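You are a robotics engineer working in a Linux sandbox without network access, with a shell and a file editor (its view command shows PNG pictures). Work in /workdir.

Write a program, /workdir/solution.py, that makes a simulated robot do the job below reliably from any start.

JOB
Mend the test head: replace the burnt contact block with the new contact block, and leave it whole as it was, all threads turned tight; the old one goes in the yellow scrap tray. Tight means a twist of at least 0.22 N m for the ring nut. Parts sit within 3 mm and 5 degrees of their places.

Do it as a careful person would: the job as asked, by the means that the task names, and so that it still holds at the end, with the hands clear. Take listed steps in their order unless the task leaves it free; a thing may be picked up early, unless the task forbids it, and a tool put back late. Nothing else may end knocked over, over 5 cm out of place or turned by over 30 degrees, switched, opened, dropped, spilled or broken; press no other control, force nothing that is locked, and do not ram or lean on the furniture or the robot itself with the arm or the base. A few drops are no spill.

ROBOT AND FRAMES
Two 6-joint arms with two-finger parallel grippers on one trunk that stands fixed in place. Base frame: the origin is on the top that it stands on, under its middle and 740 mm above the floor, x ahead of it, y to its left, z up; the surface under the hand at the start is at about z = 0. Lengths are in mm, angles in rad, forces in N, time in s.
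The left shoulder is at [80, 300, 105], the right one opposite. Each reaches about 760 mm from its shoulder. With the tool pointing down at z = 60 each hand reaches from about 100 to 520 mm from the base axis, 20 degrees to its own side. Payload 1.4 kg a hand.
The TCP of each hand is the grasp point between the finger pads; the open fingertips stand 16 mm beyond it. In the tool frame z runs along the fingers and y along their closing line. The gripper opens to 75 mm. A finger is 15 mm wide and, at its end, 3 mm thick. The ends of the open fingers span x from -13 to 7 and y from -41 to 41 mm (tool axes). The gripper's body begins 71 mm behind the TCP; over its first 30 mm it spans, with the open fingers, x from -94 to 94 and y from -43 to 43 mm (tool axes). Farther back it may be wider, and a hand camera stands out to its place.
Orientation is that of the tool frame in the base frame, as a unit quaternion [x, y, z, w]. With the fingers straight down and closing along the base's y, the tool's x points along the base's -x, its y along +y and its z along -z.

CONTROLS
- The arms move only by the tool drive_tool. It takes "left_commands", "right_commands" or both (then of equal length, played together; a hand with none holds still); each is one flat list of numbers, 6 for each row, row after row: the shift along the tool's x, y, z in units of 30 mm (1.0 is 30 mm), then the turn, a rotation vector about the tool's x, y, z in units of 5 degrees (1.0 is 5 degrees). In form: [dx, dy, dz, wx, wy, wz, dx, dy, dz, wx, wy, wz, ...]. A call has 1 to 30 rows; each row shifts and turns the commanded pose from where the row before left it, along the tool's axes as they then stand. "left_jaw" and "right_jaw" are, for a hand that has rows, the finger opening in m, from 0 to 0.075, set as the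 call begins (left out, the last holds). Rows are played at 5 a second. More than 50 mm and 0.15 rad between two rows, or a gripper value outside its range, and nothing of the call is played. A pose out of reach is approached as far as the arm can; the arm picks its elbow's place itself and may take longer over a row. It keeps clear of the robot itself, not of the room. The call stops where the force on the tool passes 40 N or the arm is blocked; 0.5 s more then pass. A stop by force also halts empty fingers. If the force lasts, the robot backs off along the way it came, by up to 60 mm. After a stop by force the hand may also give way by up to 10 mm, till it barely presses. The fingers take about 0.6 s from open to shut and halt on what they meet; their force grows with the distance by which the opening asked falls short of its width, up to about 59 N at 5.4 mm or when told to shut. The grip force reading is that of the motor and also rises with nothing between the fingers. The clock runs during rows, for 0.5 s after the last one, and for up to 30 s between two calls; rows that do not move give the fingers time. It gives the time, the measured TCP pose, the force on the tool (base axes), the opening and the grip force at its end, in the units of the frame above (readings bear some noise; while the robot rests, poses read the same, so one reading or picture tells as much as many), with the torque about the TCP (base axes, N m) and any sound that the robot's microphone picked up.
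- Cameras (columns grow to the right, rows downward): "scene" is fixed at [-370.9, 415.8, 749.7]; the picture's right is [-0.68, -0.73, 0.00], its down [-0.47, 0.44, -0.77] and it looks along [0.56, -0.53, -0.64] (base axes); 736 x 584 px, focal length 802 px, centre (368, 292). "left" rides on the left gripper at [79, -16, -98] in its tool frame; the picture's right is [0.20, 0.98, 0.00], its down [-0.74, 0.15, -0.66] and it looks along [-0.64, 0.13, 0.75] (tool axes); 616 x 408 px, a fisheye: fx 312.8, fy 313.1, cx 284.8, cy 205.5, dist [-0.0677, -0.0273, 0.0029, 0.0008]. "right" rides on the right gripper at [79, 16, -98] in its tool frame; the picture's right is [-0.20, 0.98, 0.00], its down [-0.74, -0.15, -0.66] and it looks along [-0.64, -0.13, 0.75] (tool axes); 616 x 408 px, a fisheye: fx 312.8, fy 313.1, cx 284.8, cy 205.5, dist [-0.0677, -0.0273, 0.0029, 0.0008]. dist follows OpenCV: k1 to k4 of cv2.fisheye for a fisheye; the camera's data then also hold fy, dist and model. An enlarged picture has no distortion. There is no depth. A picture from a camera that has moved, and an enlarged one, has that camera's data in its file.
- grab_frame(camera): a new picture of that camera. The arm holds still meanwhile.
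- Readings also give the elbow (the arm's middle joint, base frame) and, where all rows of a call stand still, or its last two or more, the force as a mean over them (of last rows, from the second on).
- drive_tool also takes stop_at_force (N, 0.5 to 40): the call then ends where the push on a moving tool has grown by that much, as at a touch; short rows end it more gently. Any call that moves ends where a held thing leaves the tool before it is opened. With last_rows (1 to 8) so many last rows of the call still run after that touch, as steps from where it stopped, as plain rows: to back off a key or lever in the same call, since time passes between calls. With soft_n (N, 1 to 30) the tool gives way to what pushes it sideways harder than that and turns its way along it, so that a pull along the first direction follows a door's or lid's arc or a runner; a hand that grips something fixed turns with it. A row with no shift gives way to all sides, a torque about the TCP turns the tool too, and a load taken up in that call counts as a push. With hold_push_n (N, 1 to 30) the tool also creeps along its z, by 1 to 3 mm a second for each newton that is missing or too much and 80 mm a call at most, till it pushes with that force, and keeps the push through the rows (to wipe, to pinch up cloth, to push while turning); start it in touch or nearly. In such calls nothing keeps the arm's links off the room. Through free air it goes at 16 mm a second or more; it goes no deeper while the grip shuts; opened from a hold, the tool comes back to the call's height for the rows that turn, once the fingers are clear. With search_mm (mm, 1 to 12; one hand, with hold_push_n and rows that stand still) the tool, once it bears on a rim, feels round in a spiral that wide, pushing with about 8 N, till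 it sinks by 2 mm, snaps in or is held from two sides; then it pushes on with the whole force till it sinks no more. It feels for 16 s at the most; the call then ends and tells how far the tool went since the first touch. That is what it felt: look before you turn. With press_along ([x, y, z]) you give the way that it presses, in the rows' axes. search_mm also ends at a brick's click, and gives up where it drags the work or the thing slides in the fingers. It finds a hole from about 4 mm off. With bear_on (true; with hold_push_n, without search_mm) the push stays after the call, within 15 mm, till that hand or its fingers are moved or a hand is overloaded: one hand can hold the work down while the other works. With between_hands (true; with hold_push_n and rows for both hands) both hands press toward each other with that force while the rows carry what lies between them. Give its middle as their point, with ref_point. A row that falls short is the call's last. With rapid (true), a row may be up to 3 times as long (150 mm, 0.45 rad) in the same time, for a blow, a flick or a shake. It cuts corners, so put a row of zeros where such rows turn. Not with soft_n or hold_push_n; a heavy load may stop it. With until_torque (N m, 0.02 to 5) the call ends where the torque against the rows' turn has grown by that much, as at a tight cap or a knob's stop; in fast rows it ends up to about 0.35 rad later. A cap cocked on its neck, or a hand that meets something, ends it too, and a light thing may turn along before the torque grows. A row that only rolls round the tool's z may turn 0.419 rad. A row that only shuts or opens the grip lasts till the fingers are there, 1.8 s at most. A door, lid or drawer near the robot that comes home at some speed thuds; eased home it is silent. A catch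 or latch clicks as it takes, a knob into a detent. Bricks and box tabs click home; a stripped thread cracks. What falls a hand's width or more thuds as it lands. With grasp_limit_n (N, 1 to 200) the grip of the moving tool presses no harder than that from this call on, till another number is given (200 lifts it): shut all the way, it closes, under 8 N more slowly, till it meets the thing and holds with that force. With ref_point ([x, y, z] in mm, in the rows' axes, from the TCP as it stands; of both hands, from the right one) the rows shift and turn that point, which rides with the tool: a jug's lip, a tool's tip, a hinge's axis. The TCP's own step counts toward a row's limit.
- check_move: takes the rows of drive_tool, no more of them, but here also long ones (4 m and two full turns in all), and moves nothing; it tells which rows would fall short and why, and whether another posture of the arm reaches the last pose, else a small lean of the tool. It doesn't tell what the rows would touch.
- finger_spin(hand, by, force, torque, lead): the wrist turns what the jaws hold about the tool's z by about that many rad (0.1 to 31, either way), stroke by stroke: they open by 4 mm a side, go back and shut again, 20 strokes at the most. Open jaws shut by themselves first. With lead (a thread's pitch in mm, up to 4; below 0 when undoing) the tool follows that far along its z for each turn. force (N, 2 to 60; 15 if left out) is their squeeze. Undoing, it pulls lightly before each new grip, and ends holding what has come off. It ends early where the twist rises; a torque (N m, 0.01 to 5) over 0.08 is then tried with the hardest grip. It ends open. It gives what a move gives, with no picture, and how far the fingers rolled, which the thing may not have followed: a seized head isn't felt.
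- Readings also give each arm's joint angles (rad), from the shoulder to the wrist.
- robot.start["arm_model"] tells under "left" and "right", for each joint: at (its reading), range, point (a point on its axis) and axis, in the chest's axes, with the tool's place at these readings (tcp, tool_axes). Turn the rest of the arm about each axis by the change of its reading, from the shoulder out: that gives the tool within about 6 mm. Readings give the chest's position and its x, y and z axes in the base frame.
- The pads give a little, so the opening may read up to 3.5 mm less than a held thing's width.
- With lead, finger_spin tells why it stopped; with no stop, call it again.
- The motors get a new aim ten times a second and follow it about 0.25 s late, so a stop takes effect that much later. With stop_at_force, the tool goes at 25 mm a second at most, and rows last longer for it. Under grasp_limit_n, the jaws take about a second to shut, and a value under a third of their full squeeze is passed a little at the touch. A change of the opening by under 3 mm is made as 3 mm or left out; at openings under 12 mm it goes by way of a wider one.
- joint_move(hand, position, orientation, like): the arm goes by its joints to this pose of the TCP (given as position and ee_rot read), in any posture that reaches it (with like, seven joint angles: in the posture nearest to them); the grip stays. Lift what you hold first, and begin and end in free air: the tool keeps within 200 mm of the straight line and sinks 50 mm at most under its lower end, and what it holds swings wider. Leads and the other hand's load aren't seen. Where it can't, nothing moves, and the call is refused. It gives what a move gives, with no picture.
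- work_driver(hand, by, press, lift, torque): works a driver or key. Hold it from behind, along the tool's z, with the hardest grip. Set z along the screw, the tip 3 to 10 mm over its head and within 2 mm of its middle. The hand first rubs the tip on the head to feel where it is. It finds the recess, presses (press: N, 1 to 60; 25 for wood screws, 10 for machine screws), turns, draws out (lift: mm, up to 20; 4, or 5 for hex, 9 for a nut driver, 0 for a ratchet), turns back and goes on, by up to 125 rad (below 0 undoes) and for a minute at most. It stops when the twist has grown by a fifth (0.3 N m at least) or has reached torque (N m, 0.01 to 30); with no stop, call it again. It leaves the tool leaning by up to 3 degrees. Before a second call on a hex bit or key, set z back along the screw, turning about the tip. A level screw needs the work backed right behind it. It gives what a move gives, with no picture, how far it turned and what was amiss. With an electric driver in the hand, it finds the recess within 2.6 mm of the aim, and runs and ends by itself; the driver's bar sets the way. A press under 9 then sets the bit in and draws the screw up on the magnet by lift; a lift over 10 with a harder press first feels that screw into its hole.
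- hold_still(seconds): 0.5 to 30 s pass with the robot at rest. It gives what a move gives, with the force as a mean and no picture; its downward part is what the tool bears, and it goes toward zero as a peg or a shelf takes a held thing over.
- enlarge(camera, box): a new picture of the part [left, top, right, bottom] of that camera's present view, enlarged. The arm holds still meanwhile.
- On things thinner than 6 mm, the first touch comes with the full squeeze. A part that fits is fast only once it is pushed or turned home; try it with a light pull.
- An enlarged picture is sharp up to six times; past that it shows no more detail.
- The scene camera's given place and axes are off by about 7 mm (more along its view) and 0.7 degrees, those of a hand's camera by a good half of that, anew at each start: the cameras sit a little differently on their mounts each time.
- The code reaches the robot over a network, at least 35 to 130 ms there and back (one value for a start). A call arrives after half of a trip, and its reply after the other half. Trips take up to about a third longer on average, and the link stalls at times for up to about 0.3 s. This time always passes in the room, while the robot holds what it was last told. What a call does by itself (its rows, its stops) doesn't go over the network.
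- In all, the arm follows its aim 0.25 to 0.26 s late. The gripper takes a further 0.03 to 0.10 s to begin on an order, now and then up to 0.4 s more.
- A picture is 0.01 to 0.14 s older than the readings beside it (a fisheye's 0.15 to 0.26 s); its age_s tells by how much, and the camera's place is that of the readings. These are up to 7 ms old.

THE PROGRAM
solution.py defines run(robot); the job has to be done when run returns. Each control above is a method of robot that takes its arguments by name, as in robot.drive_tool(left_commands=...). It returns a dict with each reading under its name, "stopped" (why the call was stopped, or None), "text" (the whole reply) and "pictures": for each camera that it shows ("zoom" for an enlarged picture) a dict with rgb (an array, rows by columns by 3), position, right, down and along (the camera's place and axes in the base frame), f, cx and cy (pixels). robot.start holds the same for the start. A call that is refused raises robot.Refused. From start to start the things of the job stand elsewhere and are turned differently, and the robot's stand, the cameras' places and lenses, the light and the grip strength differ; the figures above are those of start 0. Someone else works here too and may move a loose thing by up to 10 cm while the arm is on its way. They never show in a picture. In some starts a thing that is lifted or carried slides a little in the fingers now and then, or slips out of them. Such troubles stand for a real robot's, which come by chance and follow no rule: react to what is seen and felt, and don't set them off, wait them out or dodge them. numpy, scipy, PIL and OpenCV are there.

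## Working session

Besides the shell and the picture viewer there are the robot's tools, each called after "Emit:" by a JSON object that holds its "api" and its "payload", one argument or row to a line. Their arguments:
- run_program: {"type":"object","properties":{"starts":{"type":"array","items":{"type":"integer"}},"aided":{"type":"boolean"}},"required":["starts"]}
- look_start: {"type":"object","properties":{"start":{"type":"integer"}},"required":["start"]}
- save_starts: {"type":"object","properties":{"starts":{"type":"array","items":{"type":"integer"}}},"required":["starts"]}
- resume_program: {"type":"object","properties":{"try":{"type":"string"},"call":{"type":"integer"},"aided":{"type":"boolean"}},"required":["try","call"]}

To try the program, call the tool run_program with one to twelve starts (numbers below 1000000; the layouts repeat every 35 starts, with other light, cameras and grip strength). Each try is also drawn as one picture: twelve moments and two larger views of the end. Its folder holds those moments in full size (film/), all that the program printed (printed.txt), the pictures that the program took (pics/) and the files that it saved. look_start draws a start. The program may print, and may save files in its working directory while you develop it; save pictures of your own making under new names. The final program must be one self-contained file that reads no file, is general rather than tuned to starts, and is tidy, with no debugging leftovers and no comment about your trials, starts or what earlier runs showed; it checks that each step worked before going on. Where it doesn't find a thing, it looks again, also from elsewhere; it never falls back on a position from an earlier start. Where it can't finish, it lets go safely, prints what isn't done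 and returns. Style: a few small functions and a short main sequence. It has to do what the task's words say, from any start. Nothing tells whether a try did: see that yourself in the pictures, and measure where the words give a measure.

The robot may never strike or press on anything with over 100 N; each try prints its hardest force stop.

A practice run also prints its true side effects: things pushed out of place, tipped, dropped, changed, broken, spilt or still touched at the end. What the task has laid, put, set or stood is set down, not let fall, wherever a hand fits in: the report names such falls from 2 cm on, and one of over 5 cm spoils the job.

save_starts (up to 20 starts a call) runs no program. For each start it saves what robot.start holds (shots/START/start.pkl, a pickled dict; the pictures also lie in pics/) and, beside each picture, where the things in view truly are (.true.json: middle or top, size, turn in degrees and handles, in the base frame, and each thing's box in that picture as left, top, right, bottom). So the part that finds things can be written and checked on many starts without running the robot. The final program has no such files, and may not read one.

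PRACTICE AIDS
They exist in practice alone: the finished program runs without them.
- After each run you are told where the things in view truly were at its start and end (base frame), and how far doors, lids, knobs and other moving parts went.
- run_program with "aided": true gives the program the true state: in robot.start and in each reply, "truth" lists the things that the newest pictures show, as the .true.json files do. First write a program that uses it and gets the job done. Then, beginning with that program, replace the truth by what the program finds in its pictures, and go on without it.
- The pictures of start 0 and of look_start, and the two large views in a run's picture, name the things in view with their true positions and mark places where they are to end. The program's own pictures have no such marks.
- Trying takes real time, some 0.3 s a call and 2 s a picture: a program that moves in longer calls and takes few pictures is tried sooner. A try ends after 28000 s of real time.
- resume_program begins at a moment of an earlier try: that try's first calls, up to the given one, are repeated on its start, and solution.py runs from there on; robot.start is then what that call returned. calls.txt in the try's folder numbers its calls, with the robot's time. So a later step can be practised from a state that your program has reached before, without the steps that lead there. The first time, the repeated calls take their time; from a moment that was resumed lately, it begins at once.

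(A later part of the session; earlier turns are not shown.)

View /workdir/dev/m.png

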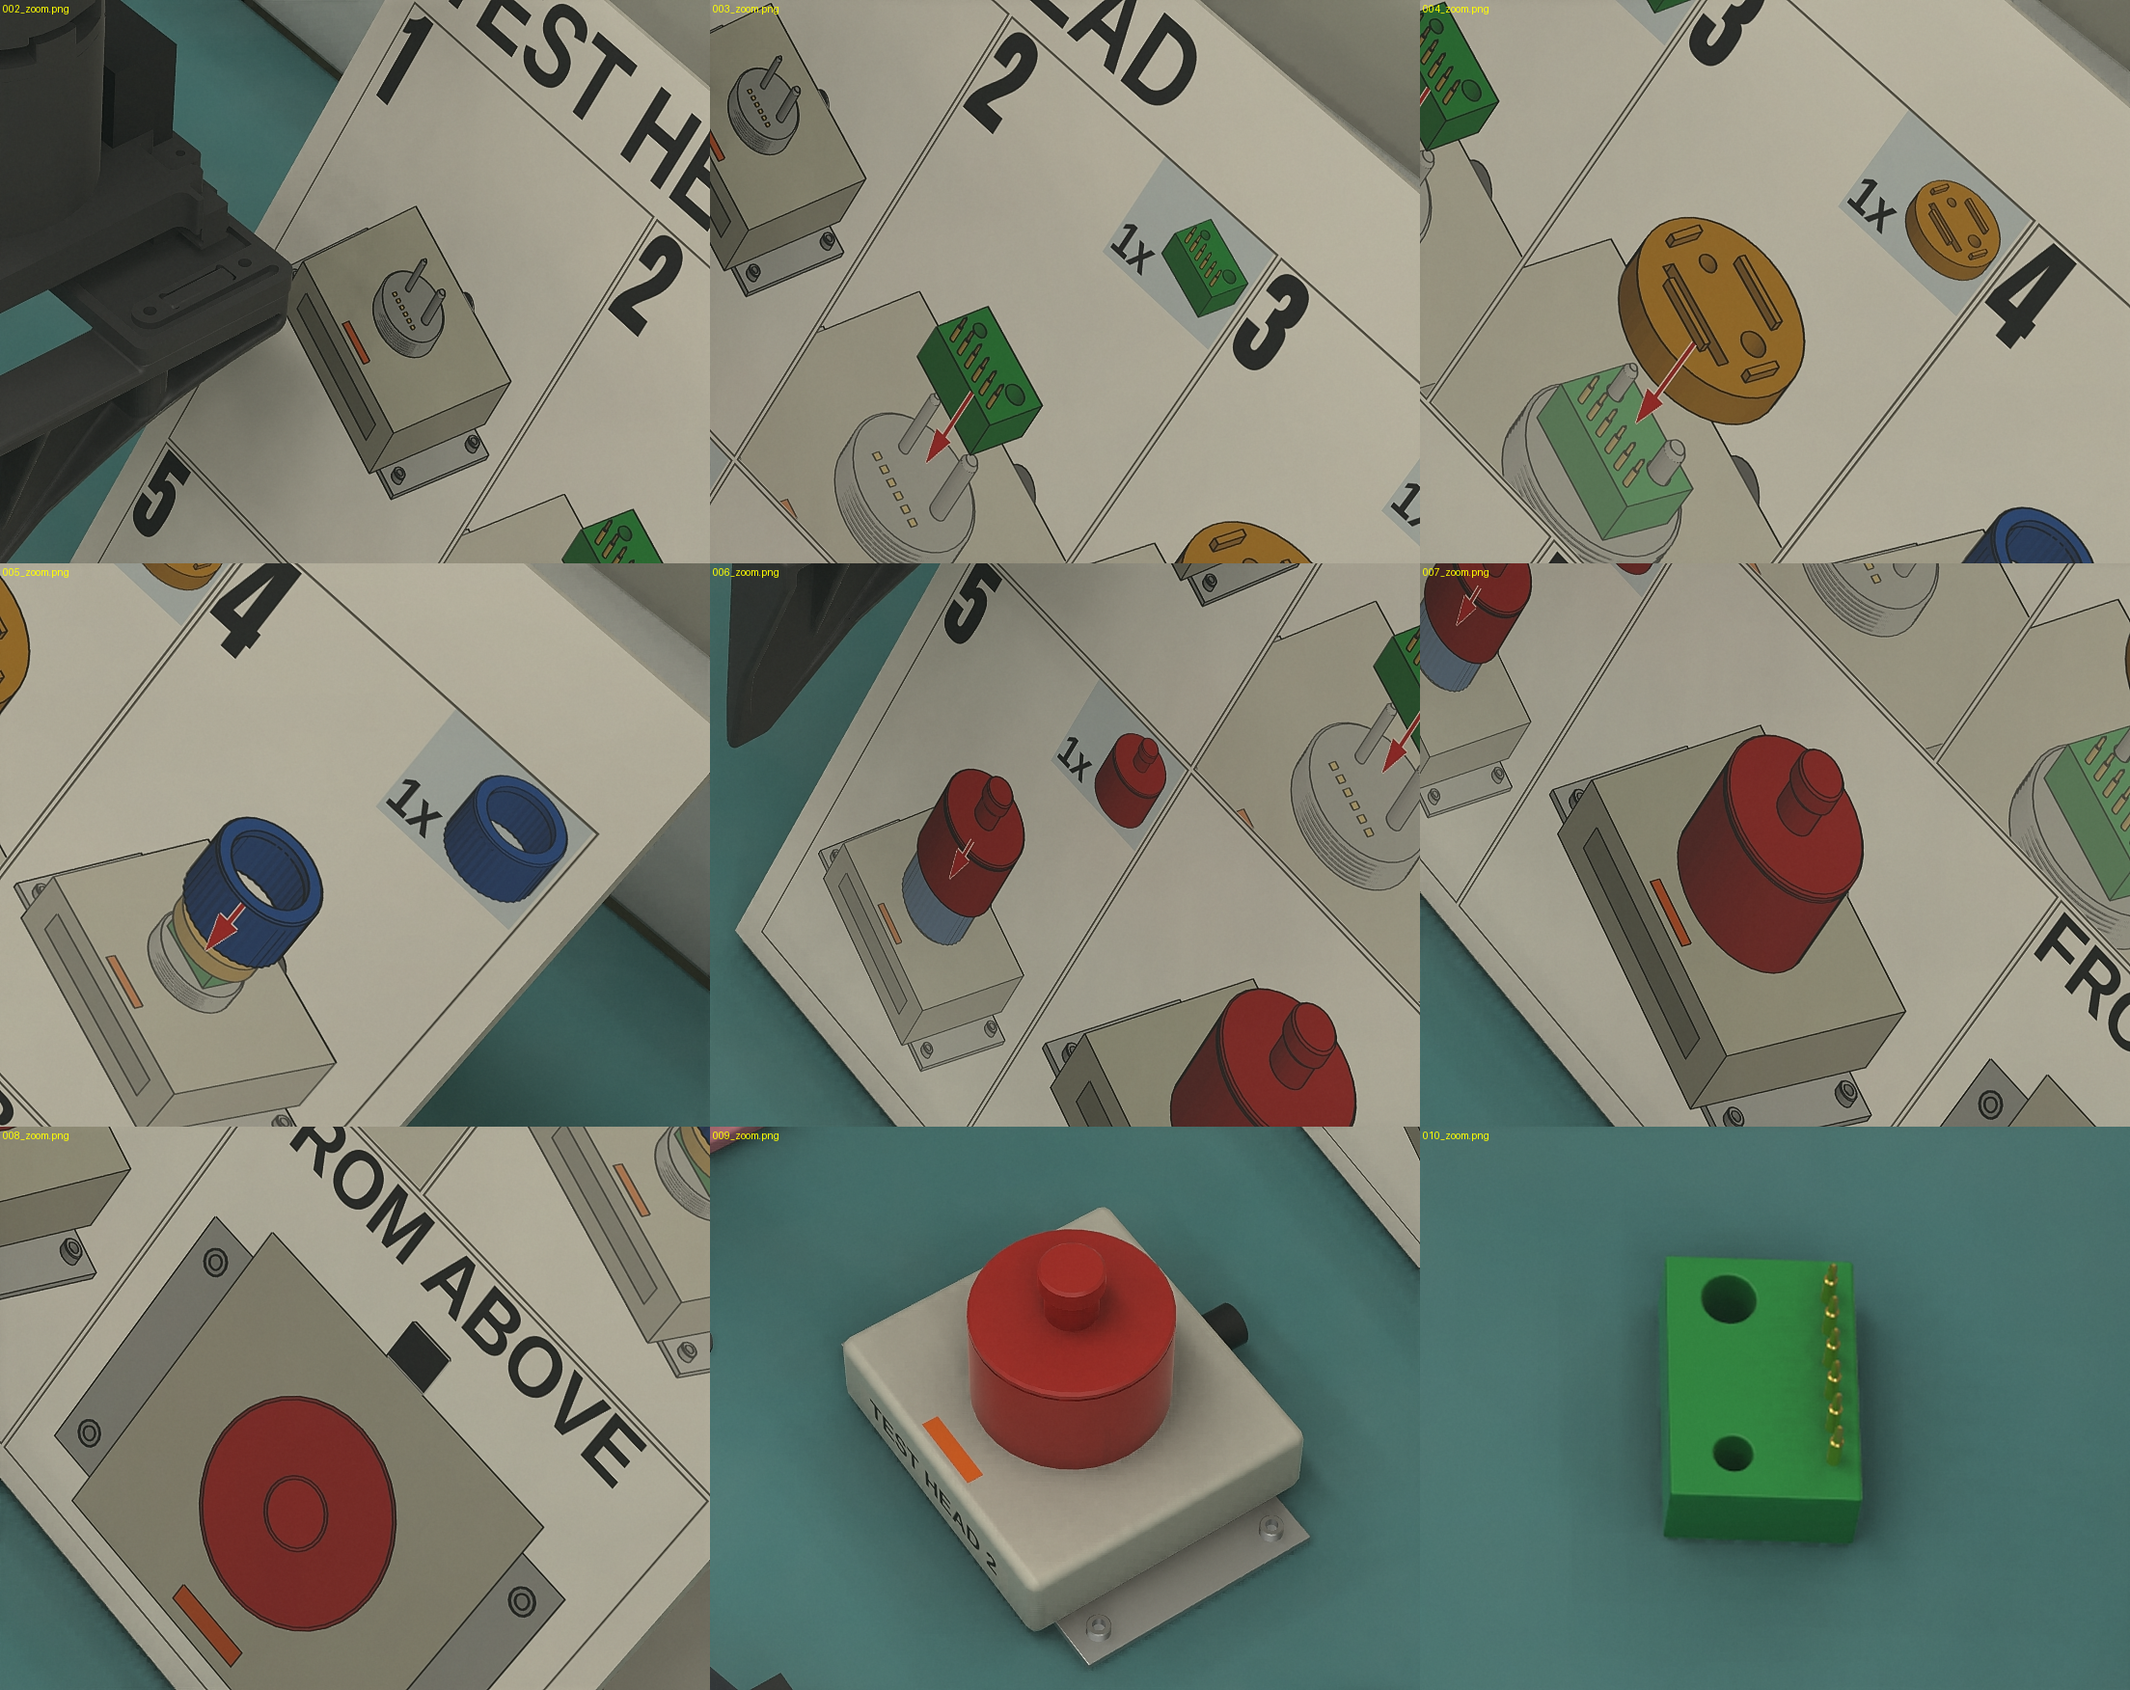

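```bash
cd /workdir; cat > solution.py <<'E'
import os,time
import numpy as np
def show(r,tag):
    print(tag, r['time_s'], r['left_position'], r['left_ee_rot'], r['left_ft_force'], r['left_joint angles'], r['stopped'], list(r['pictures']))
def run(robot):
    print(os.getcwd(), os.listdir('.'))
    print(robot.start.get('truth'))
    show(robot.start,'start')
    t=time.time()
    r=robot.drive_tool(left_commands=[1,0,-0.7,0,0,0]*4)
    print(r['text']); print(r.keys()); print(time.time()-t)
    for i in range(3):
        r=robot.drive_tool(left_commands=[0,0,0,0,0,0]); show(r,'zero')
    for ax in range(3):
      for s in (1,-1):
        for i in range(8):
            c=[0]*6; c[ax]=s*2/30
            r=robot.drive_tool(left_commands=c); show(r,f'ax{ax} {s*2}')
    print(time.time()-t)
    r=robot.check_move(left_commands=[0,-20,0,0,0,0]); print(r['text'], r.keys())
    r=robot.check_move(left_commands=[0,-2,0,0,0,0]); print(r['text'], r.keys())
    r=robot.check_move(left_commands=[7,0,0,0,0,0]); print(r['text'], r.keys())
    r=robot.grab_frame(camera='left'); print(r['text'], r.keys());print(time.time()-t)
    r=robot.enlarge(camera='left',box=[170,120,420,260]); print(r['text'], r.keys(), {k:v for k,v in r["pictures"]["zoom"].items() if k!="rgb"}, r["pictures"]["zoom"]["rgb"].shape);print(time.time()-t)
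    r=robot.hold_still(seconds=0.5); print(r['text'])
E
```

```text
(no output)
```

Emit:
{"api": "run_program", "payload": {
  "starts": [3],
  "aided": true
}}

```text
start 3: the program ran to its end; ended at 41 s after 58 calls; force stops 0; side effects: none; picture: runs/005_start3/film.png
truly, at the start (base frame, mm): new contact block middle [186.0, -59.0, 10.0], turned 54.0 degrees; dust hood middle [175.0, 100.0, 66.0], turned -90.0 degrees; yellow scrap tray top [225.0, -195.0, 4.0], turned -68.0 degrees; nest plate middle [455.0, -340.0, 9.0], turned -95.0 degrees; antistatic pad middle [155.0, 320.0, 4.0], turned -90.0 degrees; yellow scrap tray middle [225.0, -195.0, 11.0], turned -68.0 degrees; leaflet middle [415.0, 82.0, 133.0], turned -93.0 degrees
truly, at the end (base frame, mm): new contact block middle [186.0, -59.0, 10.0], turned 54.0 degrees; dust hood middle [175.0, 100.0, 66.0], turned -90.0 degrees; yellow scrap tray top [225.0, -195.0, 4.0], turned -68.0 degrees; nest plate middle [455.0, -340.0, 9.0], turned -95.0 degrees; antistatic pad middle [155.0, 320.0, 4.0], turned -90.0 degrees; yellow scrap tray middle [225.0, -195.0, 11.0], turned -68.0 degrees; leaflet middle [415.0, 82.0, 133.0], turned -93.0 degrees
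 -0.004, -0.011] [-0.4, 0.5, 0.4] [0.007, -0.101, 0.0, 1.77, 1.494, 1.562, 0.007] None []
ax2 -2 37.0 [254.2, 297.1, 166.7] [0.0, 1.0, -0.004, -0.01] [-0.2, 0.6, -0.9] [0.007, -0.101, 0.0, 1.761, 1.501, 1.562, 0.007] None []
ax2 -2 37.8 [253.6, 297.1, 168.6] [0.0, 1.0, -0.004, -0.01] [0.0, -0.1, -1.2] [0.007, -0.101, 0.0, 1.752, 1.51, 1.562, 0.007] None []
ax2 -2 38.5 [253.8, 297.0, 171.0] [0.0, 1.0, -0.004, -0.008] [-0.2, 0.3, 1.1] [0.007, -0.101, 0.0, 1.742, 1.518, 1.562, 0.007] None []
ax2 -2 39.3 [253.8, 296.9, 172.7] [0.0, 1.0, -0.004, -0.007] [-0.6, -0.1, -0.8] [0.007, -0.101, 0.0, 1.735, 1.524, 1.562, 0.007] None []
40.950403451919556
left hand would fall short: row 1 (row 1: joint 4 at its end (1 is at the shoulder); short by 391.0 mm and 0.0 rad; no clear posture reaches the last pose from here) dict_keys(['stopped', 'text', 'left hand would fall short', 'truth', 'pictures'])
every row is in reach dict_keys(['stopped', 'text', 'every row is in reach', 'truth', 'pictures'])
left hand would fall short: row 1 (row 1: joint 4 at its end (1 is at the shoulder); short by 189.0 mm and 0.0 rad; no clear posture reaches the last pose from here) dict_keys(['stopped', 'text', 'left hand would fall short', 'truth', 'pictures'])
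taken dict_keys(['stopped', 'text', 'taken', 'truth', 'pictures'])
43.27428317070007
2.22 times; it has an f, cx and cy of its own dict_keys(['stopped', 'text', '2.22 times; it has an f, cx and cy of its own', 'truth', 'pictures']) {'position': array([176.5, 281.2, 271.7]), 'right': array([-0.2022,  0.9793, -0.0054]), 'down': array([0.7478, 0.1579, 0.6449]), 'along': array([ 0.6324,  0.1264, -0.7643]), 'f': 693.4, 'cx': 278.7, 'cy': 348.0, 'age_s': 0.214} (616, 616, 3)
44.6847722530365
time_s: 40.5
left_position: [253.8, 296.9, 172.7]
left_ee_rot: [0.0, 1.0, -0.004, -0.007]
left_ft_force: [-0.3, 0.0, -0.2]
left_mean force: [-0.48, 0.16, -0.72]
left_moment: [-0.02, -0.02, -0.01]
left_width: 75.0
left_grasp_force: 0.1
left_joint angles: [0.007, -0.101, 0.0, 1.735, 1.524, 1.562, 0.007]
left_elbow: [53.1, 299.8, 368.1]
right_position: [397.9, -295.7, 120.4]
right_ee_rot: [0.0, 1.0, 0.004, -0.013]
right_ft_force: [0.4, 1.1, -0.3]
right_mean force: [-0.02, -0.06, -0.19]
right_moment: [0.0, 0.01, -0.01]
right_width: 75.0
right_grasp_force: 0.0
right_joint angles: [0.009, 0.457, 0.0, 1.285, 1.426, 1.564, 0.009]
right_elbow: [195.9, -299.1, 342.3]
chest position: [0.1, 0.1, 105.1]
chest axes: [[1.0, 0.0, 0.0], [0.0, 1.0, 0.0], [0.0, 0.0, 1.0]]
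```

```bash
cd /workdir; cat runs/005*/printed.txt
```

```text
/workdir/runs/005_start3 ['.link', 'solution.py', 'printed.txt', 'pics']
[{'name': 'new contact block', 'centre': [186.0, -59.0, 10.0], 'size': [34.0, 24.0, 21.0], 'yaw': 54.0, 'tilt': 0, 'foot_top_z': [0.0, 21.0]}, {'name': 'dust hood', 'centre': [175.0, 100.0, 66.0], 'size': [68.0, 68.0, 64.0], 'yaw': -90.0, 'tilt': 0, 'foot_top_z': [34.0, 99.0]}, {'name': 'yellow scrap tray', 'top': [225.0, -195.0, 4.0], 'size': [112.0, 86.0], 'yaw': -68.0}, {'name': 'nest plate', 'centre': [455.0, -340.0, 9.0], 'size': [142.0, 54.0, 17.0], 'yaw': -95.0, 'tilt': 0, 'foot_top_z': [0.0, 17.0]}, {'name': 'antistatic pad', 'centre': [155.0, 320.0, 4.0], 'size': [80.0, 64.0, 8.0], 'yaw': -90.0, 'tilt': 0, 'foot_top_z': [0.0, 8.0]}, {'name': 'yellow scrap tray', 'centre': [225.0, -195.0, 11.0], 'size': [120.0, 95.0, 22.0], 'yaw': -68.0, 'tilt': 0, 'foot_top_z': [0.0, 22.0]}, {'name': 'leaflet', 'centre': [415.0, 82.0, 133.0], 'size': [420.0, 193.0, 265.0], 'yaw': -93.0, 'tilt': 0, 'foot_top_z': [0.0, 265.0]}]
start 0.0 [303.4, 296.1, 140.9] [0.001, 1.0, -0.003, -0.01] [0.4, -0.3, -0.2] [0.009, 0.079, 0.0, 1.686, 1.398, 1.562, 0.009] None ['scene', 'right', 'left']
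time_s: 0.9
left_position: [256.4, 295.5, 173.8]
left_ee_rot: [0.002, 1.0, -0.004, -0.009]
left_ft_force: [0.8, -0.5, 0.9]
left_moment: [0.0, -0.05, 0.0]
left_width: 75.0
left_grasp_force: 0.0
left_joint angles: [0.014, -0.089, 0.0, 1.721, 1.527, 1.562, 0.01]
left_elbow: [56.1, 300.1, 368.0]
left hand out of reach, approached as far as the arm can: row 2 (row 2: joint 4 at its end (1 is at the shoulder); short by 14.0 mm and 0.0 rad)
right_position: [397.8, -295.5, 120.3]
right_ee_rot: [0.0, 1.0, 0.004, -0.013]
right_ft_force: [-0.1, 0.7, 0.1]
right_moment: [0.02, 0.01, -0.02]
right_width: 75.0
right_grasp_force: 0.1
right_joint angles: [0.009, 0.457, 0.0, 1.285, 1.426, 1.564, 0.009]
right_elbow: [195.9, -299.1, 342.3]
left joints allow a turn about the tool's z of: [0.873, -0.873]
chest position: [0.1, 0.1, 105.1]
chest axes: [[1.0, 0.0, 0.0], [0.0, 1.0, 0.0], [0.0, 0.0, 1.0]]
dict_keys(['stopped', 'text', 'time_s', 'left_position', 'left_ee_rot', 'left_ft_force', 'left_moment', 'left_width', 'left_grasp_force', 'left_joint angles', 'left_elbow', 'left hand out of reach, approached as far as the arm can', 'right_position', 'right_ee_rot', 'right_ft_force', 'right_moment', 'right_width', 'right_grasp_force', 'right_joint angles', 'right_elbow', "left joints allow a turn about the tool's z of", 'chest position', 'chest axes', 'truth', 'pictures'])
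0.9773342609405518
zero 1.7 [256.2, 295.8, 173.8] [0.001, 1.0, -0.004, -0.009] [1.2, -0.8, -0.4] [0.012, -0.089, 0.0, 1.721, 1.529, 1.562, 0.01] None []
zero 2.5 [256.2, 295.8, 173.7] [0.001, 1.0, -0.004, -0.009] [1.4, 0.5, 0.7] [0.012, -0.091, 0.0, 1.721, 1.529, 1.562, 0.01] None []
zero 3.2 [256.2, 295.8, 173.7] [0.001, 1.0, -0.004, -0.009] [0.1, 0.3, 1.2] [0.012, -0.091, 0.0, 1.721, 1.529, 1.562, 0.01] None []
ax0 2 4.0 [254.8, 296.1, 174.2] [0.001, 1.0, -0.004, -0.007] [0.6, -0.7, -0.2] [0.012, -0.098, 0.0, 1.724, 1.529, 1.562, 0.01] None []
ax0 2 4.7 [253.0, 295.9, 174.1] [0.0, 1.0, -0.004, -0.007] [1.5, -0.1, 1.0] [0.01, -0.106, 0.0, 1.733, 1.527, 1.562, 0.01] None []
ax0 2 5.5 [251.2, 295.5, 173.7] [0.001, 1.0, -0.004, -0.007] [0.6, -0.2, 0.3] [0.012, -0.112, 0.0, 1.738, 1.527, 1.562, 0.01] None []
ax0 2 6.2 [248.9, 295.6, 173.5] [0.002, 1.0, -0.004, -0.007] [1.1, 0.3, 0.8] [0.014, -0.12, 0.0, 1.749, 1.527, 1.562, 0.01] None []
ax0 2 7.0 [246.6, 296.1, 173.1] [0.0, 1.0, -0.004, -0.007] [0.7, 0.0, 0.9] [0.01, -0.129, 0.0, 1.758, 1.527, 1.562, 0.01] None []
ax0 2 7.7 [245.2, 295.8, 172.9] [0.001, 1.0, -0.004, -0.007] [1.2, 0.1, 0.7] [0.012, -0.134, 0.0, 1.763, 1.527, 1.562, 0.01] None []
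ax0 2 8.5 [243.7, 296.1, 172.9] [0.0, 1.0, -0.004, -0.006] [0.1, -0.3, 0.2] [0.01, -0.141, 0.0, 1.77, 1.527, 1.562, 0.01] None []
ax0 2 9.2 [241.7, 296.1, 172.6] [0.001, 1.0, -0.004, -0.006] [1.9, 0.1, 0.5] [0.012, -0.15, 0.0, 1.777, 1.527, 1.562, 0.01] None []
ax0 -2 10.0 [241.7, 295.9, 172.6] [0.001, 1.0, -0.004, -0.006] [0.2, 0.1, -0.5] [0.012, -0.15, 0.0, 1.777, 1.527, 1.562, 0.01] None []
ax0 -2 10.7 [241.3, 295.9, 172.8] [0.001, 1.0, -0.004, -0.007] [-0.5, 0.1, -0.5] [0.012, -0.15, 0.0, 1.775, 1.529, 1.562, 0.01] None []
ax0 -2 11.5 [242.8, 296.2, 172.8] [0.001, 1.0, -0.004, -0.007] [-0.8, -0.2, -0.2] [0.01, -0.143, 0.0, 1.77, 1.529, 1.562, 0.01] None []
ax0 -2 12.2 [245.0, 296.1, 173.2] [0.001, 1.0, -0.004, -0.008] [-1.5, -0.6, -0.9] [0.012, -0.134, 0.0, 1.761, 1.529, 1.562, 0.01] None []
ax0 -2 13.0 [246.7, 295.6, 173.3] [0.002, 1.0, -0.004, -0.008] [-1.2, -0.3, -1.1] [0.014, -0.127, 0.0, 1.754, 1.531, 1.562, 0.01] None []
ax0 -2 13.7 [248.7, 296.1, 173.4] [0.001, 1.0, -0.004, -0.008] [-0.6, 0.7, -0.7] [0.01, -0.119, 0.0, 1.747, 1.531, 1.562, 0.009] None []
ax0 -2 14.5 [250.5, 296.1, 173.9] [0.001, 1.0, -0.004, -0.008] [-1.2, 0.2, -0.2] [0.012, -0.112, 0.0, 1.738, 1.531, 1.562, 0.01] None []
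ax0 -2 15.2 [252.0, 296.4, 173.4] [0.0, 1.0, -0.004, -0.01] [-1.5, -0.5, -0.6] [0.01, -0.103, 0.0, 1.735, 1.531, 1.562, 0.009] None []
ax1 2 16.0 [252.3, 297.3, 173.6] [0.0, 1.0, -0.004, -0.01] [-1.2, -0.7, -1.6] [0.005, -0.103, 0.0, 1.733, 1.531, 1.562, 0.005] None []
ax1 2 16.7 [252.3, 299.7, 173.8] [0.0, 1.0, -0.004, -0.01] [-0.7, -1.2, 0.1] [-0.005, -0.103, 0.0, 1.733, 1.531, 1.562, -0.003] None []
ax1 2 17.5 [252.5, 301.5, 173.8] [0.0, 1.0, -0.004, -0.009] [-0.8, -0.2, 0.1] [-0.01, -0.103, 0.0, 1.733, 1.531, 1.564, -0.01] None []
ax1 2 18.2 [252.6, 303.2, 173.9] [0.0, 1.0, -0.003, -0.009] [-2.0, -0.5, -1.1] [-0.019, -0.103, 0.0, 1.733, 1.531, 1.564, -0.017] None []
ax1 2 19.0 [252.6, 305.4, 173.9] [0.0, 1.0, -0.003, -0.009] [-0.4, -0.3, -0.5] [-0.028, -0.103, 0.0, 1.733, 1.531, 1.564, -0.028] None []
ax1 2 19.7 [252.5, 306.9, 173.8] [-0.001, 1.0, -0.003, -0.009] [-0.5, -0.5, -0.4] [-0.035, -0.103, 0.0, 1.733, 1.531, 1.564, -0.033] None []
ax1 2 20.5 [252.4, 309.4, 173.7] [0.0, 1.0, -0.003, -0.009] [-1.0, -1.2, -0.4] [-0.044, -0.103, 0.0, 1.733, 1.531, 1.564, -0.044] None []
ax1 2 21.2 [252.3, 311.8, 173.6] [0.0, 1.0, -0.003, -0.009] [-0.5, -0.7, -0.4] [-0.054, -0.103, 0.0, 1.733, 1.531, 1.564, -0.054] None []
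ax1 -2 22.0 [252.3, 311.3, 173.8] [0.001, 1.0, -0.003, -0.009] [-1.7, -1.1, 0.0] [-0.051, -0.103, 0.0, 1.731, 1.531, 1.564, -0.052] None []
ax1 -2 22.7 [252.5, 309.0, 173.5] [0.001, 1.0, -0.004, -0.009] [0.1, -0.1, -0.7] [-0.042, -0.103, 0.0, 1.731, 1.531, 1.564, -0.044] None []
ax1 -2 23.5 [252.9, 307.1, 173.6] [0.001, 1.0, -0.004, -0.009] [-0.2, 0.9, -0.4] [-0.035, -0.103, 0.0, 1.731, 1.531, 1.564, -0.037] None []
ax1 -2 24.2 [252.6, 305.5, 173.7] [0.001, 1.0, -0.004, -0.01] [-0.7, 0.4, -1.1] [-0.028, -0.103, 0.0, 1.731, 1.531, 1.564, -0.03] None []
ax1 -2 25.0 [252.6, 303.7, 173.8] [0.001, 1.0, -0.004, -0.01] [-0.1, 0.2, 0.0] [-0.021, -0.103, 0.0, 1.731, 1.531, 1.564, -0.023] None []
ax1 -2 25.7 [252.7, 301.3, 173.8] [0.001, 1.0, -0.004, -0.01] [-0.5, 0.7, 0.6] [-0.01, -0.101, 0.0, 1.731, 1.531, 1.562, -0.012] None []
ax1 -2 26.5 [252.9, 299.6, 173.8] [0.001, 1.0, -0.004, -0.009] [-1.0, -0.8, -0.6] [-0.003, -0.101, 0.0, 1.731, 1.531, 1.562, -0.005] None []
ax1 -2 27.2 [253.0, 297.2, 173.8] [0.001, 1.0, -0.004, -0.009] [-0.9, 0.3, 0.1] [0.005, -0.101, 0.0, 1.731, 1.531, 1.562, 0.005] None []
ax2 2 28.0 [253.7, 297.4, 173.6] [0.001, 1.0, -0.004, -0.008] [0.1, 1.0, 0.1] [0.005, -0.101, 0.0, 1.731, 1.527, 1.562, 0.005] None []
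ax2 2 28.8 [254.4, 297.2, 171.6] [0.0, 1.0, -0.004, -0.006] [1.2, 1.3, 0.9] [0.005, -0.101, 0.0, 1.738, 1.517, 1.562, 0.005] None []
ax2 2 29.5 [254.4, 297.2, 169.4] [0.0, 1.0, -0.004, -0.008] [0.5, 0.7, 1.8] [0.007, -0.101, 0.0, 1.749, 1.511, 1.562, 0.007] None []
ax2 2 30.2 [254.2, 297.1, 166.9] [0.0, 1.0, -0.004, -0.009] [0.5, 0.2, 1.2] [0.007, -0.101, 0.0, 1.758, 1.503, 1.562, 0.007] None []
ax2 2 31.0 [254.4, 297.1, 164.9] [-0.001, 1.0, -0.004, -0.009] [0.4, -0.4, 0.9] [0.005, -0.101, 0.0, 1.766, 1.494, 1.562, 0.007] None []
ax2 2 31.8 [254.5, 296.8, 162.9] [0.0, 1.0, -0.004, -0.009] [0.1, 0.2, 0.2] [0.007, -0.101, 0.0, 1.775, 1.485, 1.562, 0.007] None []
ax2 2 32.5 [254.7, 296.9, 160.6] [0.0, 1.0, -0.004, -0.01] [1.0, -0.2, 0.8] [0.007, -0.101, 0.0, 1.784, 1.478, 1.562, 0.007] None []
ax2 2 33.3 [254.7, 296.6, 158.8] [0.0, 1.0, -0.004, -0.011] [1.7, 1.1, 1.0] [0.007, -0.101, 0.0, 1.792, 1.473, 1.562, 0.007] None []
ax2 -2 34.0 [254.6, 296.9, 158.8] [-0.001, 1.0, -0.004, -0.011] [0.6, 0.0, -0.6] [0.007, -0.101, 0.0, 1.792, 1.473, 1.562, 0.007] None []
ax2 -2 34.8 [253.4, 296.9, 159.3] [0.0, 1.0, -0.004, -0.013] [-0.4, 0.9, -0.3] [0.007, -0.101, 0.0, 1.791, 1.478, 1.562, 0.007] None []
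ax2 -2 35.5 [253.6, 296.9, 161.3] [-0.001, 1.0, -0.004, -0.011] [-0.3, 0.1, -1.1] [0.007, -0.101, 0.0, 1.782, 1.484, 1.562, 0.007] None []
ax2 -2 36.3 [253.9, 296.6, 164.2] [0.0, 1.0, -0.004, -0.011] [-0.4, 0.5, 0.4] [0.007, -0.101, 0.0, 1.77, 1.494, 1.562, 0.007] None []
ax2 -2 37.0 [254.2, 297.1, 166.7] [0.0, 1.0, -0.004, -0.01] [-0.2, 0.6, -0.9] [0.007, -0.101, 0.0, 1.761, 1.501, 1.562, 0.007] None []
ax2 -2 37.8 [253.6, 297.1, 168.6] [0.0, 1.0, -0.004, -0.01] [0.0, -0.1, -1.2] [0.007, -0.101, 0.0, 1.752, 1.51, 1.562, 0.007] None []
ax2 -2 38.5 [253.8, 297.0, 171.0] [0.0, 1.0, -0.004, -0.008] [-0.2, 0.3, 1.1] [0.007, -0.101, 0.0, 1.742, 1.518, 1.562, 0.007] None []
ax2 -2 39.3 [253.8, 296.9, 172.7] [0.0, 1.0, -0.004, -0.007] [-0.6, -0.1, -0.8] [0.007, -0.101, 0.0, 1.735, 1.524, 1.562, 0.007] None []
40.950403451919556
left hand would fall short: row 1 (row 1: joint 4 at its end (1 is at the shoulder); short by 391.0 mm and 0.0 rad; no clear posture reaches the last pose from here) dict_keys(['stopped', 'text', 'left hand would fall short', 'truth', 'pictures'])
every row is in reach dict_keys(['stopped', 'text', 'every row is in reach', 'truth', 'pictures'])
left hand would fall short: row 1 (row 1: joint 4 at its end (1 is at the shoulder); short by 189.0 mm and 0.0 rad; no clear posture reaches the last pose from here) dict_keys(['stopped', 'text', 'left hand would fall short', 'truth', 'pictures'])
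taken dict_keys(['stopped', 'text', 'taken', 'truth', 'pictures'])
43.27428317070007
2.22 times; it has an f, cx and cy of its own dict_keys(['stopped', 'text', '2.22 times; it has an f, cx and cy of its own', 'truth', 'pictures']) {'position': array([176.5, 281.2, 271.7]), 'right': array([-0.2022,  0.9793, -0.0054]), 'down': array([0.7478, 0.1579, 0.6449]), 'along': array([ 0.6324,  0.1264, -0.7643]), 'f': 693.4, 'cx': 278.7, 'cy': 348.0, 'age_s': 0.214} (616, 616, 3)
44.6847722530365
time_s: 40.5
left_position: [253.8, 296.9, 172.7]
left_ee_rot: [0.0, 1.0, -0.004, -0.007]
left_ft_force: [-0.3, 0.0, -0.2]
left_mean force: [-0.48, 0.16, -0.72]
left_moment: [-0.02, -0.02, -0.01]
left_width: 75.0
left_grasp_force: 0.1
left_joint angles: [0.007, -0.101, 0.0, 1.735, 1.524, 1.562, 0.007]
left_elbow: [53.1, 299.8, 368.1]
right_position: [397.9, -295.7, 120.4]
right_ee_rot: [0.0, 1.0, 0.004, -0.013]
right_ft_force: [0.4, 1.1, -0.3]
right_mean force: [-0.02, -0.06, -0.19]
right_moment: [0.0, 0.01, -0.01]
right_width: 75.0
right_grasp_force: 0.0
right_joint angles: [0.009, 0.457, 0.0, 1.285, 1.426, 1.564, 0.009]
right_elbow: [195.9, -299.1, 342.3]
chest position: [0.1, 0.1, 105.1]
chest axes: [[1.0, 0.0, 0.0], [0.0, 1.0, 0.0], [0.0, 0.0, 1.0]]
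```

```bash
cd /workdir; cat > dev/kin.py <<'E'
import numpy as np, pickle
from scipy.spatial.transform import Rotation as Rot
def fk(m,q,chest=np.array([0,0,105.])):
    T=np.eye(4)
    for i in range(7):
        a=np.array(m['axis'][i]); 
        if not a.any(): continue
        a=a/np.linalg.norm(a)
        R=Rot.from_rotvec(a*(q[i]-m['at'][i])).as_matrix(); p=np.array(m['point'][i])
        A=np.eye(4);A[:3,:3]=R;A[:3,3]=p-R@p
        T=T@A
    B=np.eye(4);B[:3,:3]=np.array(m['tool_axes']).T;B[:3,3]=m['tcp']
    T=T@B;T[:3,3]+=chest
    return T
if __name__=='__main__':
    np.set_printoptions(precision=3,suppress=True,linewidth=150)
    for s in (0,3,12):
      d=pickle.load(open(f'shots/{s}/start.pkl','rb'))
      for side in ('left','right'):
        m=d['arm_model'][side]
        q=[0,0,0,np.pi/2,np.pi/2,np.pi/2,0]
        print(fk(m,q)[:3].ravel())
        # joints at the reference posture
        T=np.eye(4)
        for i in range(7):
            a=np.array(m['axis'][i])
            if not a.any(): continue
            a=a/np.linalg.norm(a);p=np.array(m['point'][i])
            if s==0: print(i,T[:3,:3]@p+T[:3,3],T[:3,:3]@a)
            R=Rot.from_rotvec(a*(q[i]-m['at'][i])).as_matrix()
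            A=np.eye(4);A[:3,:3]=R;A[:3,3]=p-R@p
            T=T@A
    for s in range(35):
      d=pickle.load(open(f'shots/{s}/start.pkl','rb'))
      print(s,d['left_position'],d['right_position'],d['left_ee_rot'],d['right_ee_rot'], d['pictures']['scene']['position'],d['pictures']['scene']['f'],d['pictures']['left']['f'])
E
python3 dev/kin.py
```

```text
[ -1.      0.     -0.    281.022   0.      1.     -0.    299.97    0.     -0.     -1.    188.776]
0 [ 60.  300.  -40.9] [ 0.  0. -1.]
1 [ 80.    299.942  -0.   ] [0. 1. 0.]
3 [ 80.021 299.993 264.027] [0. 1. 0.]
4 [325.016 299.921 324.081] [ 0.  1. -0.]
5 [364.472 299.999 250.04 ] [ 1. -0. -0.]
6 [324.93  300.028 214.737] [0. 0. 1.]
[  -1.      -0.      -0.     281.038   -0.       1.      -0.    -300.029    0.      -0.      -1.     188.71 ]
0 [  60.  -300.   -40.9] [0. 0. 1.]
1 [  80.001 -299.933    0.   ] [0. 1. 0.]
3 [  80.041 -300.     263.998] [ 0.  1. -0.]
4 [ 325.025 -299.968  324.009] [0. 1. 0.]
5 [ 364.467 -300.018  250.011] [-1.  0.  0.]
6 [ 324.983 -300.048  214.678] [-0. -0. -1.]
[ -1.     -0.      0.    280.972   0.      1.      0.    300.056  -0.      0.     -1.    188.784]
[  -1.       0.       0.     281.014    0.       1.       0.    -300.039   -0.       0.      -1.     188.784]
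[ -1.      0.      0.    281.045  -0.      1.      0.    299.972  -0.      0.     -1.    188.745]
[  -1.      -0.       0.     281.042   -0.       1.      -0.    -300.022    0.       0.      -1.     188.747]
0 [395.5, 299.5, 108.8] [398.6, -296.5, 120.4] [0.002, 1.0, 0.001, -0.014] [0.002, 1.0, 0.003, -0.011] [-370.9  415.8  749.7] 802.3 312.8
1 [396.5, 296.4, 119.0] [397.5, -295.9, 124.4] [-0.001, 1.0, -0.002, -0.009] [0.0, 1.0, 0.004, -0.009] [-308.9  587.4  714.8] 706.5 312.8
2 [305.4, 296.4, 121.6] [395.6, -295.8, 123.4] [0.001, 1.0, -0.003, -0.005] [0.0, 1.0, 0.003, -0.016] [ -44.1 -500.8  799.5] 780.6 312.8
3 [303.4, 296.1, 140.9] [397.8, -295.9, 120.4] [0.001, 1.0, -0.003, -0.01] [0.0, 1.0, 0.004, -0.013] [-153.6 -386.2  859.8] 802.3 312.8
4 [304.9, 296.5, 127.5] [398.4, -296.2, 120.0] [-0.001, 1.0, -0.003, -0.006] [0.0, 1.0, 0.004, -0.012] [-260.7 -825.5 1016.9] 802.3 312.8
5 [395.9, 296.2, 118.0] [397.6, -296.1, 120.7] [-0.001, 1.0, -0.003, -0.011] [-0.001, 1.0, 0.003, -0.014] [-253.1 -272.8  845.4] 802.3 312.8
6 [302.9, 297.1, 147.0] [395.5, -296.1, 123.4] [-0.002, 1.0, -0.001, -0.012] [0.0, 1.0, 0.002, -0.018] [-360.2 -633.3  509.8] 802.3 312.8
7 [397.0, 296.3, 106.9] [397.3, -296.3, 120.5] [0.0, 1.0, -0.004, -0.007] [0.0, 1.0, 0.003, -0.015] [-447.8 -592.8  997.3] 802.3 312.8
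8 [395.3, 295.8, 116.5] [387.3, -220.5, 122.1] [0.0, 1.0, -0.003, -0.011] [-0.001, 1.0, 0.0, -0.013] [-235.   469.6  809.4] 802.3 312.8
9 [303.2, 296.3, 147.5] [396.8, -295.9, 120.8] [0.0, 1.0, -0.002, -0.011] [0.0, 1.0, 0.003, -0.016] [-343.1 -528.9  621.2] 715.0 312.8
10 [396.4, 296.1, 116.0] [397.8, -295.9, 120.7] [-0.001, 1.0, -0.003, -0.008] [0.001, 1.0, 0.002, -0.013] [-399.9 -421.6  596.2] 802.3 312.8
11 [398.4, 296.5, 117.3] [396.3, -299.5, 126.3] [0.0, 1.0, -0.002, -0.005] [0.004, 1.0, 0.003, -0.008] [-411.   893.3  810.1] 802.3 312.8
12 [304.7, 298.7, 148.6] [397.9, -296.2, 120.4] [-0.002, 1.0, 0.004, -0.008] [0.001, 1.0, 0.004, -0.013] [-156.1 -962.4 1466.8] 802.3 312.8
13 [397.2, 295.5, 115.2] [398.0, -296.4, 120.3] [0.0, 1.0, -0.004, -0.007] [0.001, 1.0, 0.003, -0.013] [-315.  -885.4  855. ] 802.3 312.8
14 [307.7, 296.3, 118.0] [397.2, -296.0, 120.3] [0.0, 1.0, -0.003, 0.001] [0.0, 1.0, 0.003, -0.013] [   8.6 -489.   843.5] 687.5 312.8
15 [395.8, 295.9, 115.6] [397.3, -295.3, 120.7] [-0.001, 1.0, -0.003, -0.01] [0.0, 1.0, 0.004, -0.014] [-409.4 -467.1  597.6] 685.8 312.8
16 [396.7, 295.9, 120.6] [306.1, -296.4, 125.8] [0.0, 1.0, -0.003, -0.008] [-0.001, 1.0, 0.003, -0.01] [-169.1  590.4  805.9] 696.7 312.8
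17 [304.9, 296.7, 128.0] [398.4, -296.0, 123.5] [-0.001, 1.0, -0.003, -0.007] [0.001, 1.0, 0.003, -0.008] [-344.8 -592.9  682.7] 712.4 312.8
18 [397.2, 296.3, 113.0] [398.3, -296.3, 120.3] [-0.001, 1.0, -0.003, -0.006] [0.0, 1.0, 0.003, -0.012] [-799.4  837.2 1134.2] 802.3 312.8
19 [305.4, 296.0, 125.9] [397.6, -295.5, 120.9] [0.0, 1.0, -0.003, -0.005] [0.001, 1.0, 0.003, -0.014] [-171.7 -555.3  726.1] 726.1 312.8
20 [303.8, 296.3, 131.7] [397.3, -296.2, 120.6] [-0.001, 1.0, -0.003, -0.009] [0.001, 1.0, 0.003, -0.014] [-254.4 -624.9 1121.2] 802.3 312.8
21 [397.6, 295.9, 107.9] [306.1, -296.6, 125.4] [-0.001, 1.0, -0.004, -0.006] [-0.006, 1.0, 0.004, -0.01] [-381.1  568.9 1179.1] 802.3 312.8
22 [396.7, 296.2, 125.2] [304.6, -296.1, 126.8] [-0.001, 1.0, -0.003, -0.01] [0.001, 1.0, 0.003, -0.012] [-363.3  595.4 1075.3] 802.3 312.8
23 [297.5, 243.9, 135.4] [396.8, -296.0, 120.6] [0.0, 1.0, 0.0, -0.01] [0.0, 1.0, 0.003, -0.015] [-234.4 -566.   674.5] 802.3 312.8
24 [398.1, 295.2, 112.9] [305.2, -296.4, 126.2] [0.0, 1.0, -0.003, -0.006] [0.001, 1.0, 0.003, -0.011] [ -280.2 -1227.6   849. ] 802.3 312.8
25 [387.0, 221.0, 124.3] [396.2, -295.8, 122.4] [0.001, 1.0, -0.002, -0.008] [0.0, 1.0, 0.004, -0.018] [ -91.7 -421.5  843.9] 802.3 312.8
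26 [396.5, 295.7, 114.4] [397.8, -296.3, 120.4] [0.0, 1.0, -0.004, -0.009] [-0.003, 1.0, 0.002, -0.013] [-401.5  442.   617.9] 693.2 312.8
27 [397.0, 295.8, 120.1] [306.1, -296.4, 125.8] [0.0, 1.0, -0.002, -0.008] [0.002, 1.0, 0.003, -0.009] [-136.6  429.1  873.5] 766.9 312.8
28 [398.2, 295.8, 114.6] [397.6, -295.8, 120.4] [-0.001, 1.0, -0.003, -0.005] [0.001, 1.0, 0.003, -0.014] [-380.3 -817.   876.2] 802.3 312.8
29 [396.3, 296.9, 118.4] [386.5, -220.5, 124.3] [-0.002, 1.0, -0.003, -0.009] [-0.001, 1.0, 0.001, -0.012] [   0.7  825.9 1072.5] 802.3 312.8
30 [305.8, 296.9, 120.8] [396.6, -295.4, 121.7] [-0.001, 1.0, -0.001, -0.004] [0.0, 1.0, 0.004, -0.016] [-909.3 -934.3 1094.2] 802.3 312.8
31 [304.4, 296.9, 131.5] [397.1, -296.0, 120.7] [-0.002, 1.0, -0.002, -0.008] [0.001, 1.0, 0.003, -0.015] [  16.2 -454.9  860.7] 801.4 312.8
32 [304.4, 296.5, 130.1] [395.6, -295.9, 124.2] [-0.001, 1.0, -0.002, -0.008] [0.0, 1.0, 0.004, -0.017] [-344.2 -670.  1009.1] 802.3 312.8
33 [393.4, 299.3, 119.5] [396.9, -296.0, 124.4] [0.001, 1.0, -0.003, -0.016] [0.001, 1.0, 0.004, -0.009] [  -4.9 -706.1 1200.6] 802.3 312.8
34 [303.9, 296.4, 138.9] [396.9, -296.6, 120.7] [-0.001, 1.0, -0.003, -0.01] [0.0, 1.0, 0.003, -0.016] [-389.7 -544.9  685.2] 585.6 312.8
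```

```bash
cd /workdir; cat > dev/base.py <<'E'
import numpy as np, cv2, pickle, time
from scipy.spatial.transform import Rotation as Rot
np.set_printoptions(precision=2,suppress=True,linewidth=170)
def pose(R=np.eye(3),p=(0,0,0)):
    T=np.eye(4);T[:3,:3]=R;T[:3,3]=p;return T
def inv(T): return pose(T[:3,:3].T,-T[:3,:3].T@T[:3,3])
def rotv(v): return Rot.from_rotvec(v).as_matrix()
def logr(R): return Rot.from_matrix(R).as_rotvec()
def rz(a): return rotv([0,0,a])
def wrap(a): return (a+np.pi)%(2*np.pi)-np.pi
DOWN=np.diag([-1.,1,-1])
def down(p,yaw): return pose(rz(yaw)@DOWN,p)
def yaw_of(T): return np.arctan2(-T[1,0],-T[0,0])
class Arm:
    def __init__(s,robot,side):
        s.robot=robot;s.side=side;s.sign=1 if side=='left' else -1
        s.base=np.array([60.,300*s.sign,0]);s.take(robot.start);s.log=[]
    def take(s,r):
        s.r=r
        s.T=pose(Rot.from_quat(r[s.side+'_ee_rot']).as_matrix(),r[s.side+'_position'])
        s.q=np.array(r[s.side+'_joint angles']);s.F=np.array(r[s.side+'_ft_force']);s.width=r[s.side+'_width']
        return r
    def rows(s,steps,jaw=None,**kw):
        rows=np.array(steps,float).reshape(-1,6)/([30]*3+[np.radians(5)]*3)
        kw[s.side+'_commands']=rows.ravel().tolist()
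        if jaw is not None: kw[s.side+'_jaw']=jaw/1000
        return s.take(s.robot.drive_tool(**kw))
    def follow(s,path,**kw):
        st=[np.r_[(D:=inv(A)@B)[:3,3],logr(D[:3,:3])] for A,B in zip(path,path[1:])]
        for i in range(0,len(st),30): r=s.rows(st[i:i+30],**kw)
        return r
    def line(s,T,step=25,**kw):
        w=logr(T[:3,:3]@s.T[:3,:3].T);d=T[:3,3]-s.T[:3,3]
        n=int(max(np.linalg.norm(d)/step,np.linalg.norm(w)/.12))+1
        return s.follow([pose(rotv(w*t)@s.T[:3,:3],s.T[:3,3]+d*t) for t in np.linspace(0,1,n+1)],**kw)
    def goto(s,T,n=2,**kw):
        for i in range(n): r=s.line(T,**kw)
        return r
    def jaw(s,w,n=4,**kw): return s.rows([0]*6*n,jaw=w,**kw)
    def shot(s,box=None,tag=''):
        r=s.robot.enlarge(camera=s.side,box=box) if box else s.robot.grab_frame(camera=s.side)
        p=list(r['pictures'].values())[0]
        s.log.append(dict(p,T=s.T.copy(),q=s.q.copy(),width=s.width,tag=tag,truth=r.get('truth'),side=s.side))
        return p
    def save(s): pickle.dump(s.log,open(f'log_{s.side}.pkl','wb'))
    def say(s,tag=''):
        r=s.r
        tilt=np.degrees(logr(s.T[:3,:3]@down((0,0,0),yaw_of(s.T))[:3,:3].T))
        print(tag,f"t{r['time_s']:.0f}",s.T[:3,3],f'yaw {np.degrees(yaw_of(s.T)):.1f}',tilt[:2],'F',s.F,'w',s.width,r[s.side+'_grasp_force'],r['stopped'] or '',[k+': '+str(r[k]) for k in r if not k.startswith(('left_','right_','chest','time_s','text','stopped','truth','pictures','arm_model'))] or '')
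E
cat > solution.py <<'E'
import sys; sys.path.insert(0,'/workdir/dev')
from base import *
def run(robot):
    a=Arm(robot,'left')
    a.goto(down((260,230,150),np.radians(-20)),1)
    for p,y in [((175,100,135),-60),((175,100,135),-20),((175,100,135),10),((150,100,135),-20),((210,100,135),-45),((175,70,150),-60),((175,100,135),-100),((175,100,135),-140),((175,100,135),-90),((175,100,120),-60)]:
        a.goto(down(p,np.radians(y)));a.say()
        a.shot();a.shot([150,0,430,280])
    a.shot([170,110,410,350])
    for w in (50,25,0):
        a.jaw(w);a.say();a.shot([200,110,380,290])
    a.jaw(75)
    robot.enlarge(camera='scene',box=[280,150,480,350])
    a.save()
E
```

```text
(no output)
```

Emit:
{"api": "run_program", "payload": {
  "starts": [3],
  "aided": true
}}

```text
start 3: the program ran to its end; ended at 33 s after 50 calls; force stops 0; side effects: none; picture: runs/006_start3/film.png
truly, at the start (base frame, mm): new contact block middle [186.0, -59.0, 10.0], turned 54.0 degrees; dust hood middle [175.0, 100.0, 66.0], turned -90.0 degrees; yellow scrap tray top [225.0, -195.0, 4.0], turned -68.0 degrees; nest plate middle [455.0, -340.0, 9.0], turned -95.0 degrees; antistatic pad middle [155.0, 320.0, 4.0], turned -90.0 degrees; yellow scrap tray middle [225.0, -195.0, 11.0], turned -68.0 degrees; leaflet middle [415.0, 82.0, 133.0], turned -93.0 degrees
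truly, at the end (base frame, mm): new contact block middle [186.0, -59.0, 10.0], turned 54.0 degrees; dust hood middle [175.0, 100.0, 66.0], turned -90.0 degrees; yellow scrap tray top [225.0, -195.0, 4.0], turned -68.0 degrees; nest plate middle [455.0, -340.0, 9.0], turned -95.0 degrees; yellow scrap tray middle [225.0, -195.0, 11.0], turned -68.0 degrees; leaflet middle [415.0, 82.0, 133.0], turned -93.0 degrees; antistatic pad middle [155.0, 320.0, 4.0], turned -90.0 degrees
 t4 [174.7  98.5 135.1] yaw -60.1 [0.06 0.1 ] F [-1.1  0.6 -0.8] w 75.0 0.0  ["left joints allow a turn about the tool's z of: [2.094, -2.094]"]
 t7 [175.5 100.4 134.9] yaw -20.1 [-0.02 -0.11] F [ 0.  -0.5  0.3] w 75.0 0.0  ["left joints allow a turn about the tool's z of: [2.793, -1.396]"]
 t9 [174.8  99.9 135.2] yaw 10.4 [ 0.01 -0.11] F [ 0.1  0.4 -0.3] w 75.0 0.1  ["left joints allow a turn about the tool's z of: [3.316, -0.873]"]
 t12 [149.2 101.  134.4] yaw -19.8 [0.42 0.39] F [-0.4  1.1 -1.7] w 75.0 0.0  ["left joints allow a turn about the tool's z of: [2.967, -1.396]"]
 t14 [211.3  98.8 135.1] yaw -45.3 [-0.11  0.04] F [-1.6  0.5 -1.1] w 75.0 0.1  ["left joints allow a turn about the tool's z of: [2.269, -1.92]"]
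 t16 [175.7  69.3 149.5] yaw -59.9 [-0.06 -0.1 ] F [-0.9  0.5 -0.8] w 75.0 0.1  ["left joints allow a turn about the tool's z of: [2.094, -2.094]"]
 t18 [175.3  99.6 134.9] yaw -100.4 [ 0.23 -0.1 ] F [ 0.  -1.  -0.2] w 75.0 0.1  ["left joints allow a turn about the tool's z of: [1.396, -2.793]"]
 t21 [174.7 100.1 134.6] yaw -140.0 [-0.08  0.22] F [ 0.6 -0.6  0. ] w 75.0 0.1  ["left joints allow a turn about the tool's z of: [0.698, -3.491]"]
 t24 [174.1 100.1 134.7] yaw -90.0 [ 0.16 -0.16] F [-1.7  0.3 -1. ] w 75.0 0.2  ["left joints allow a turn about the tool's z of: [1.571, -2.618]"]
 t27 [175.7 100.1 119.2] yaw -59.4 [ 0.26 -0.01] F [-1.   0.5 -0.7] w 75.0 0.0  ["left joints allow a turn about the tool's z of: [2.094, -2.094]"]
 t28 [175.4  99.9 119.1] yaw -59.5 [ 0.26 -0.01] F [-0.6  0.2  0.8] w 50.0 0.2  ["left joints allow a turn about the tool's z of: [2.094, -2.094]"]
 t30 [175.4 100.  119. ] yaw -59.5 [ 0.26 -0.01] F [-0.4  0.9 -0.4] w 25.0 0.1  ["left joints allow a turn about the tool's z of: [2.094, -2.094]"]
 t32 [175.6 100.1 119. ] yaw -59.3 [ 0.26 -0.01] F [ 0.4  0.2 -0.1] w 0.0 41.1  ["left joints allow a turn about the tool's z of: [2.094, -2.094]"]
```

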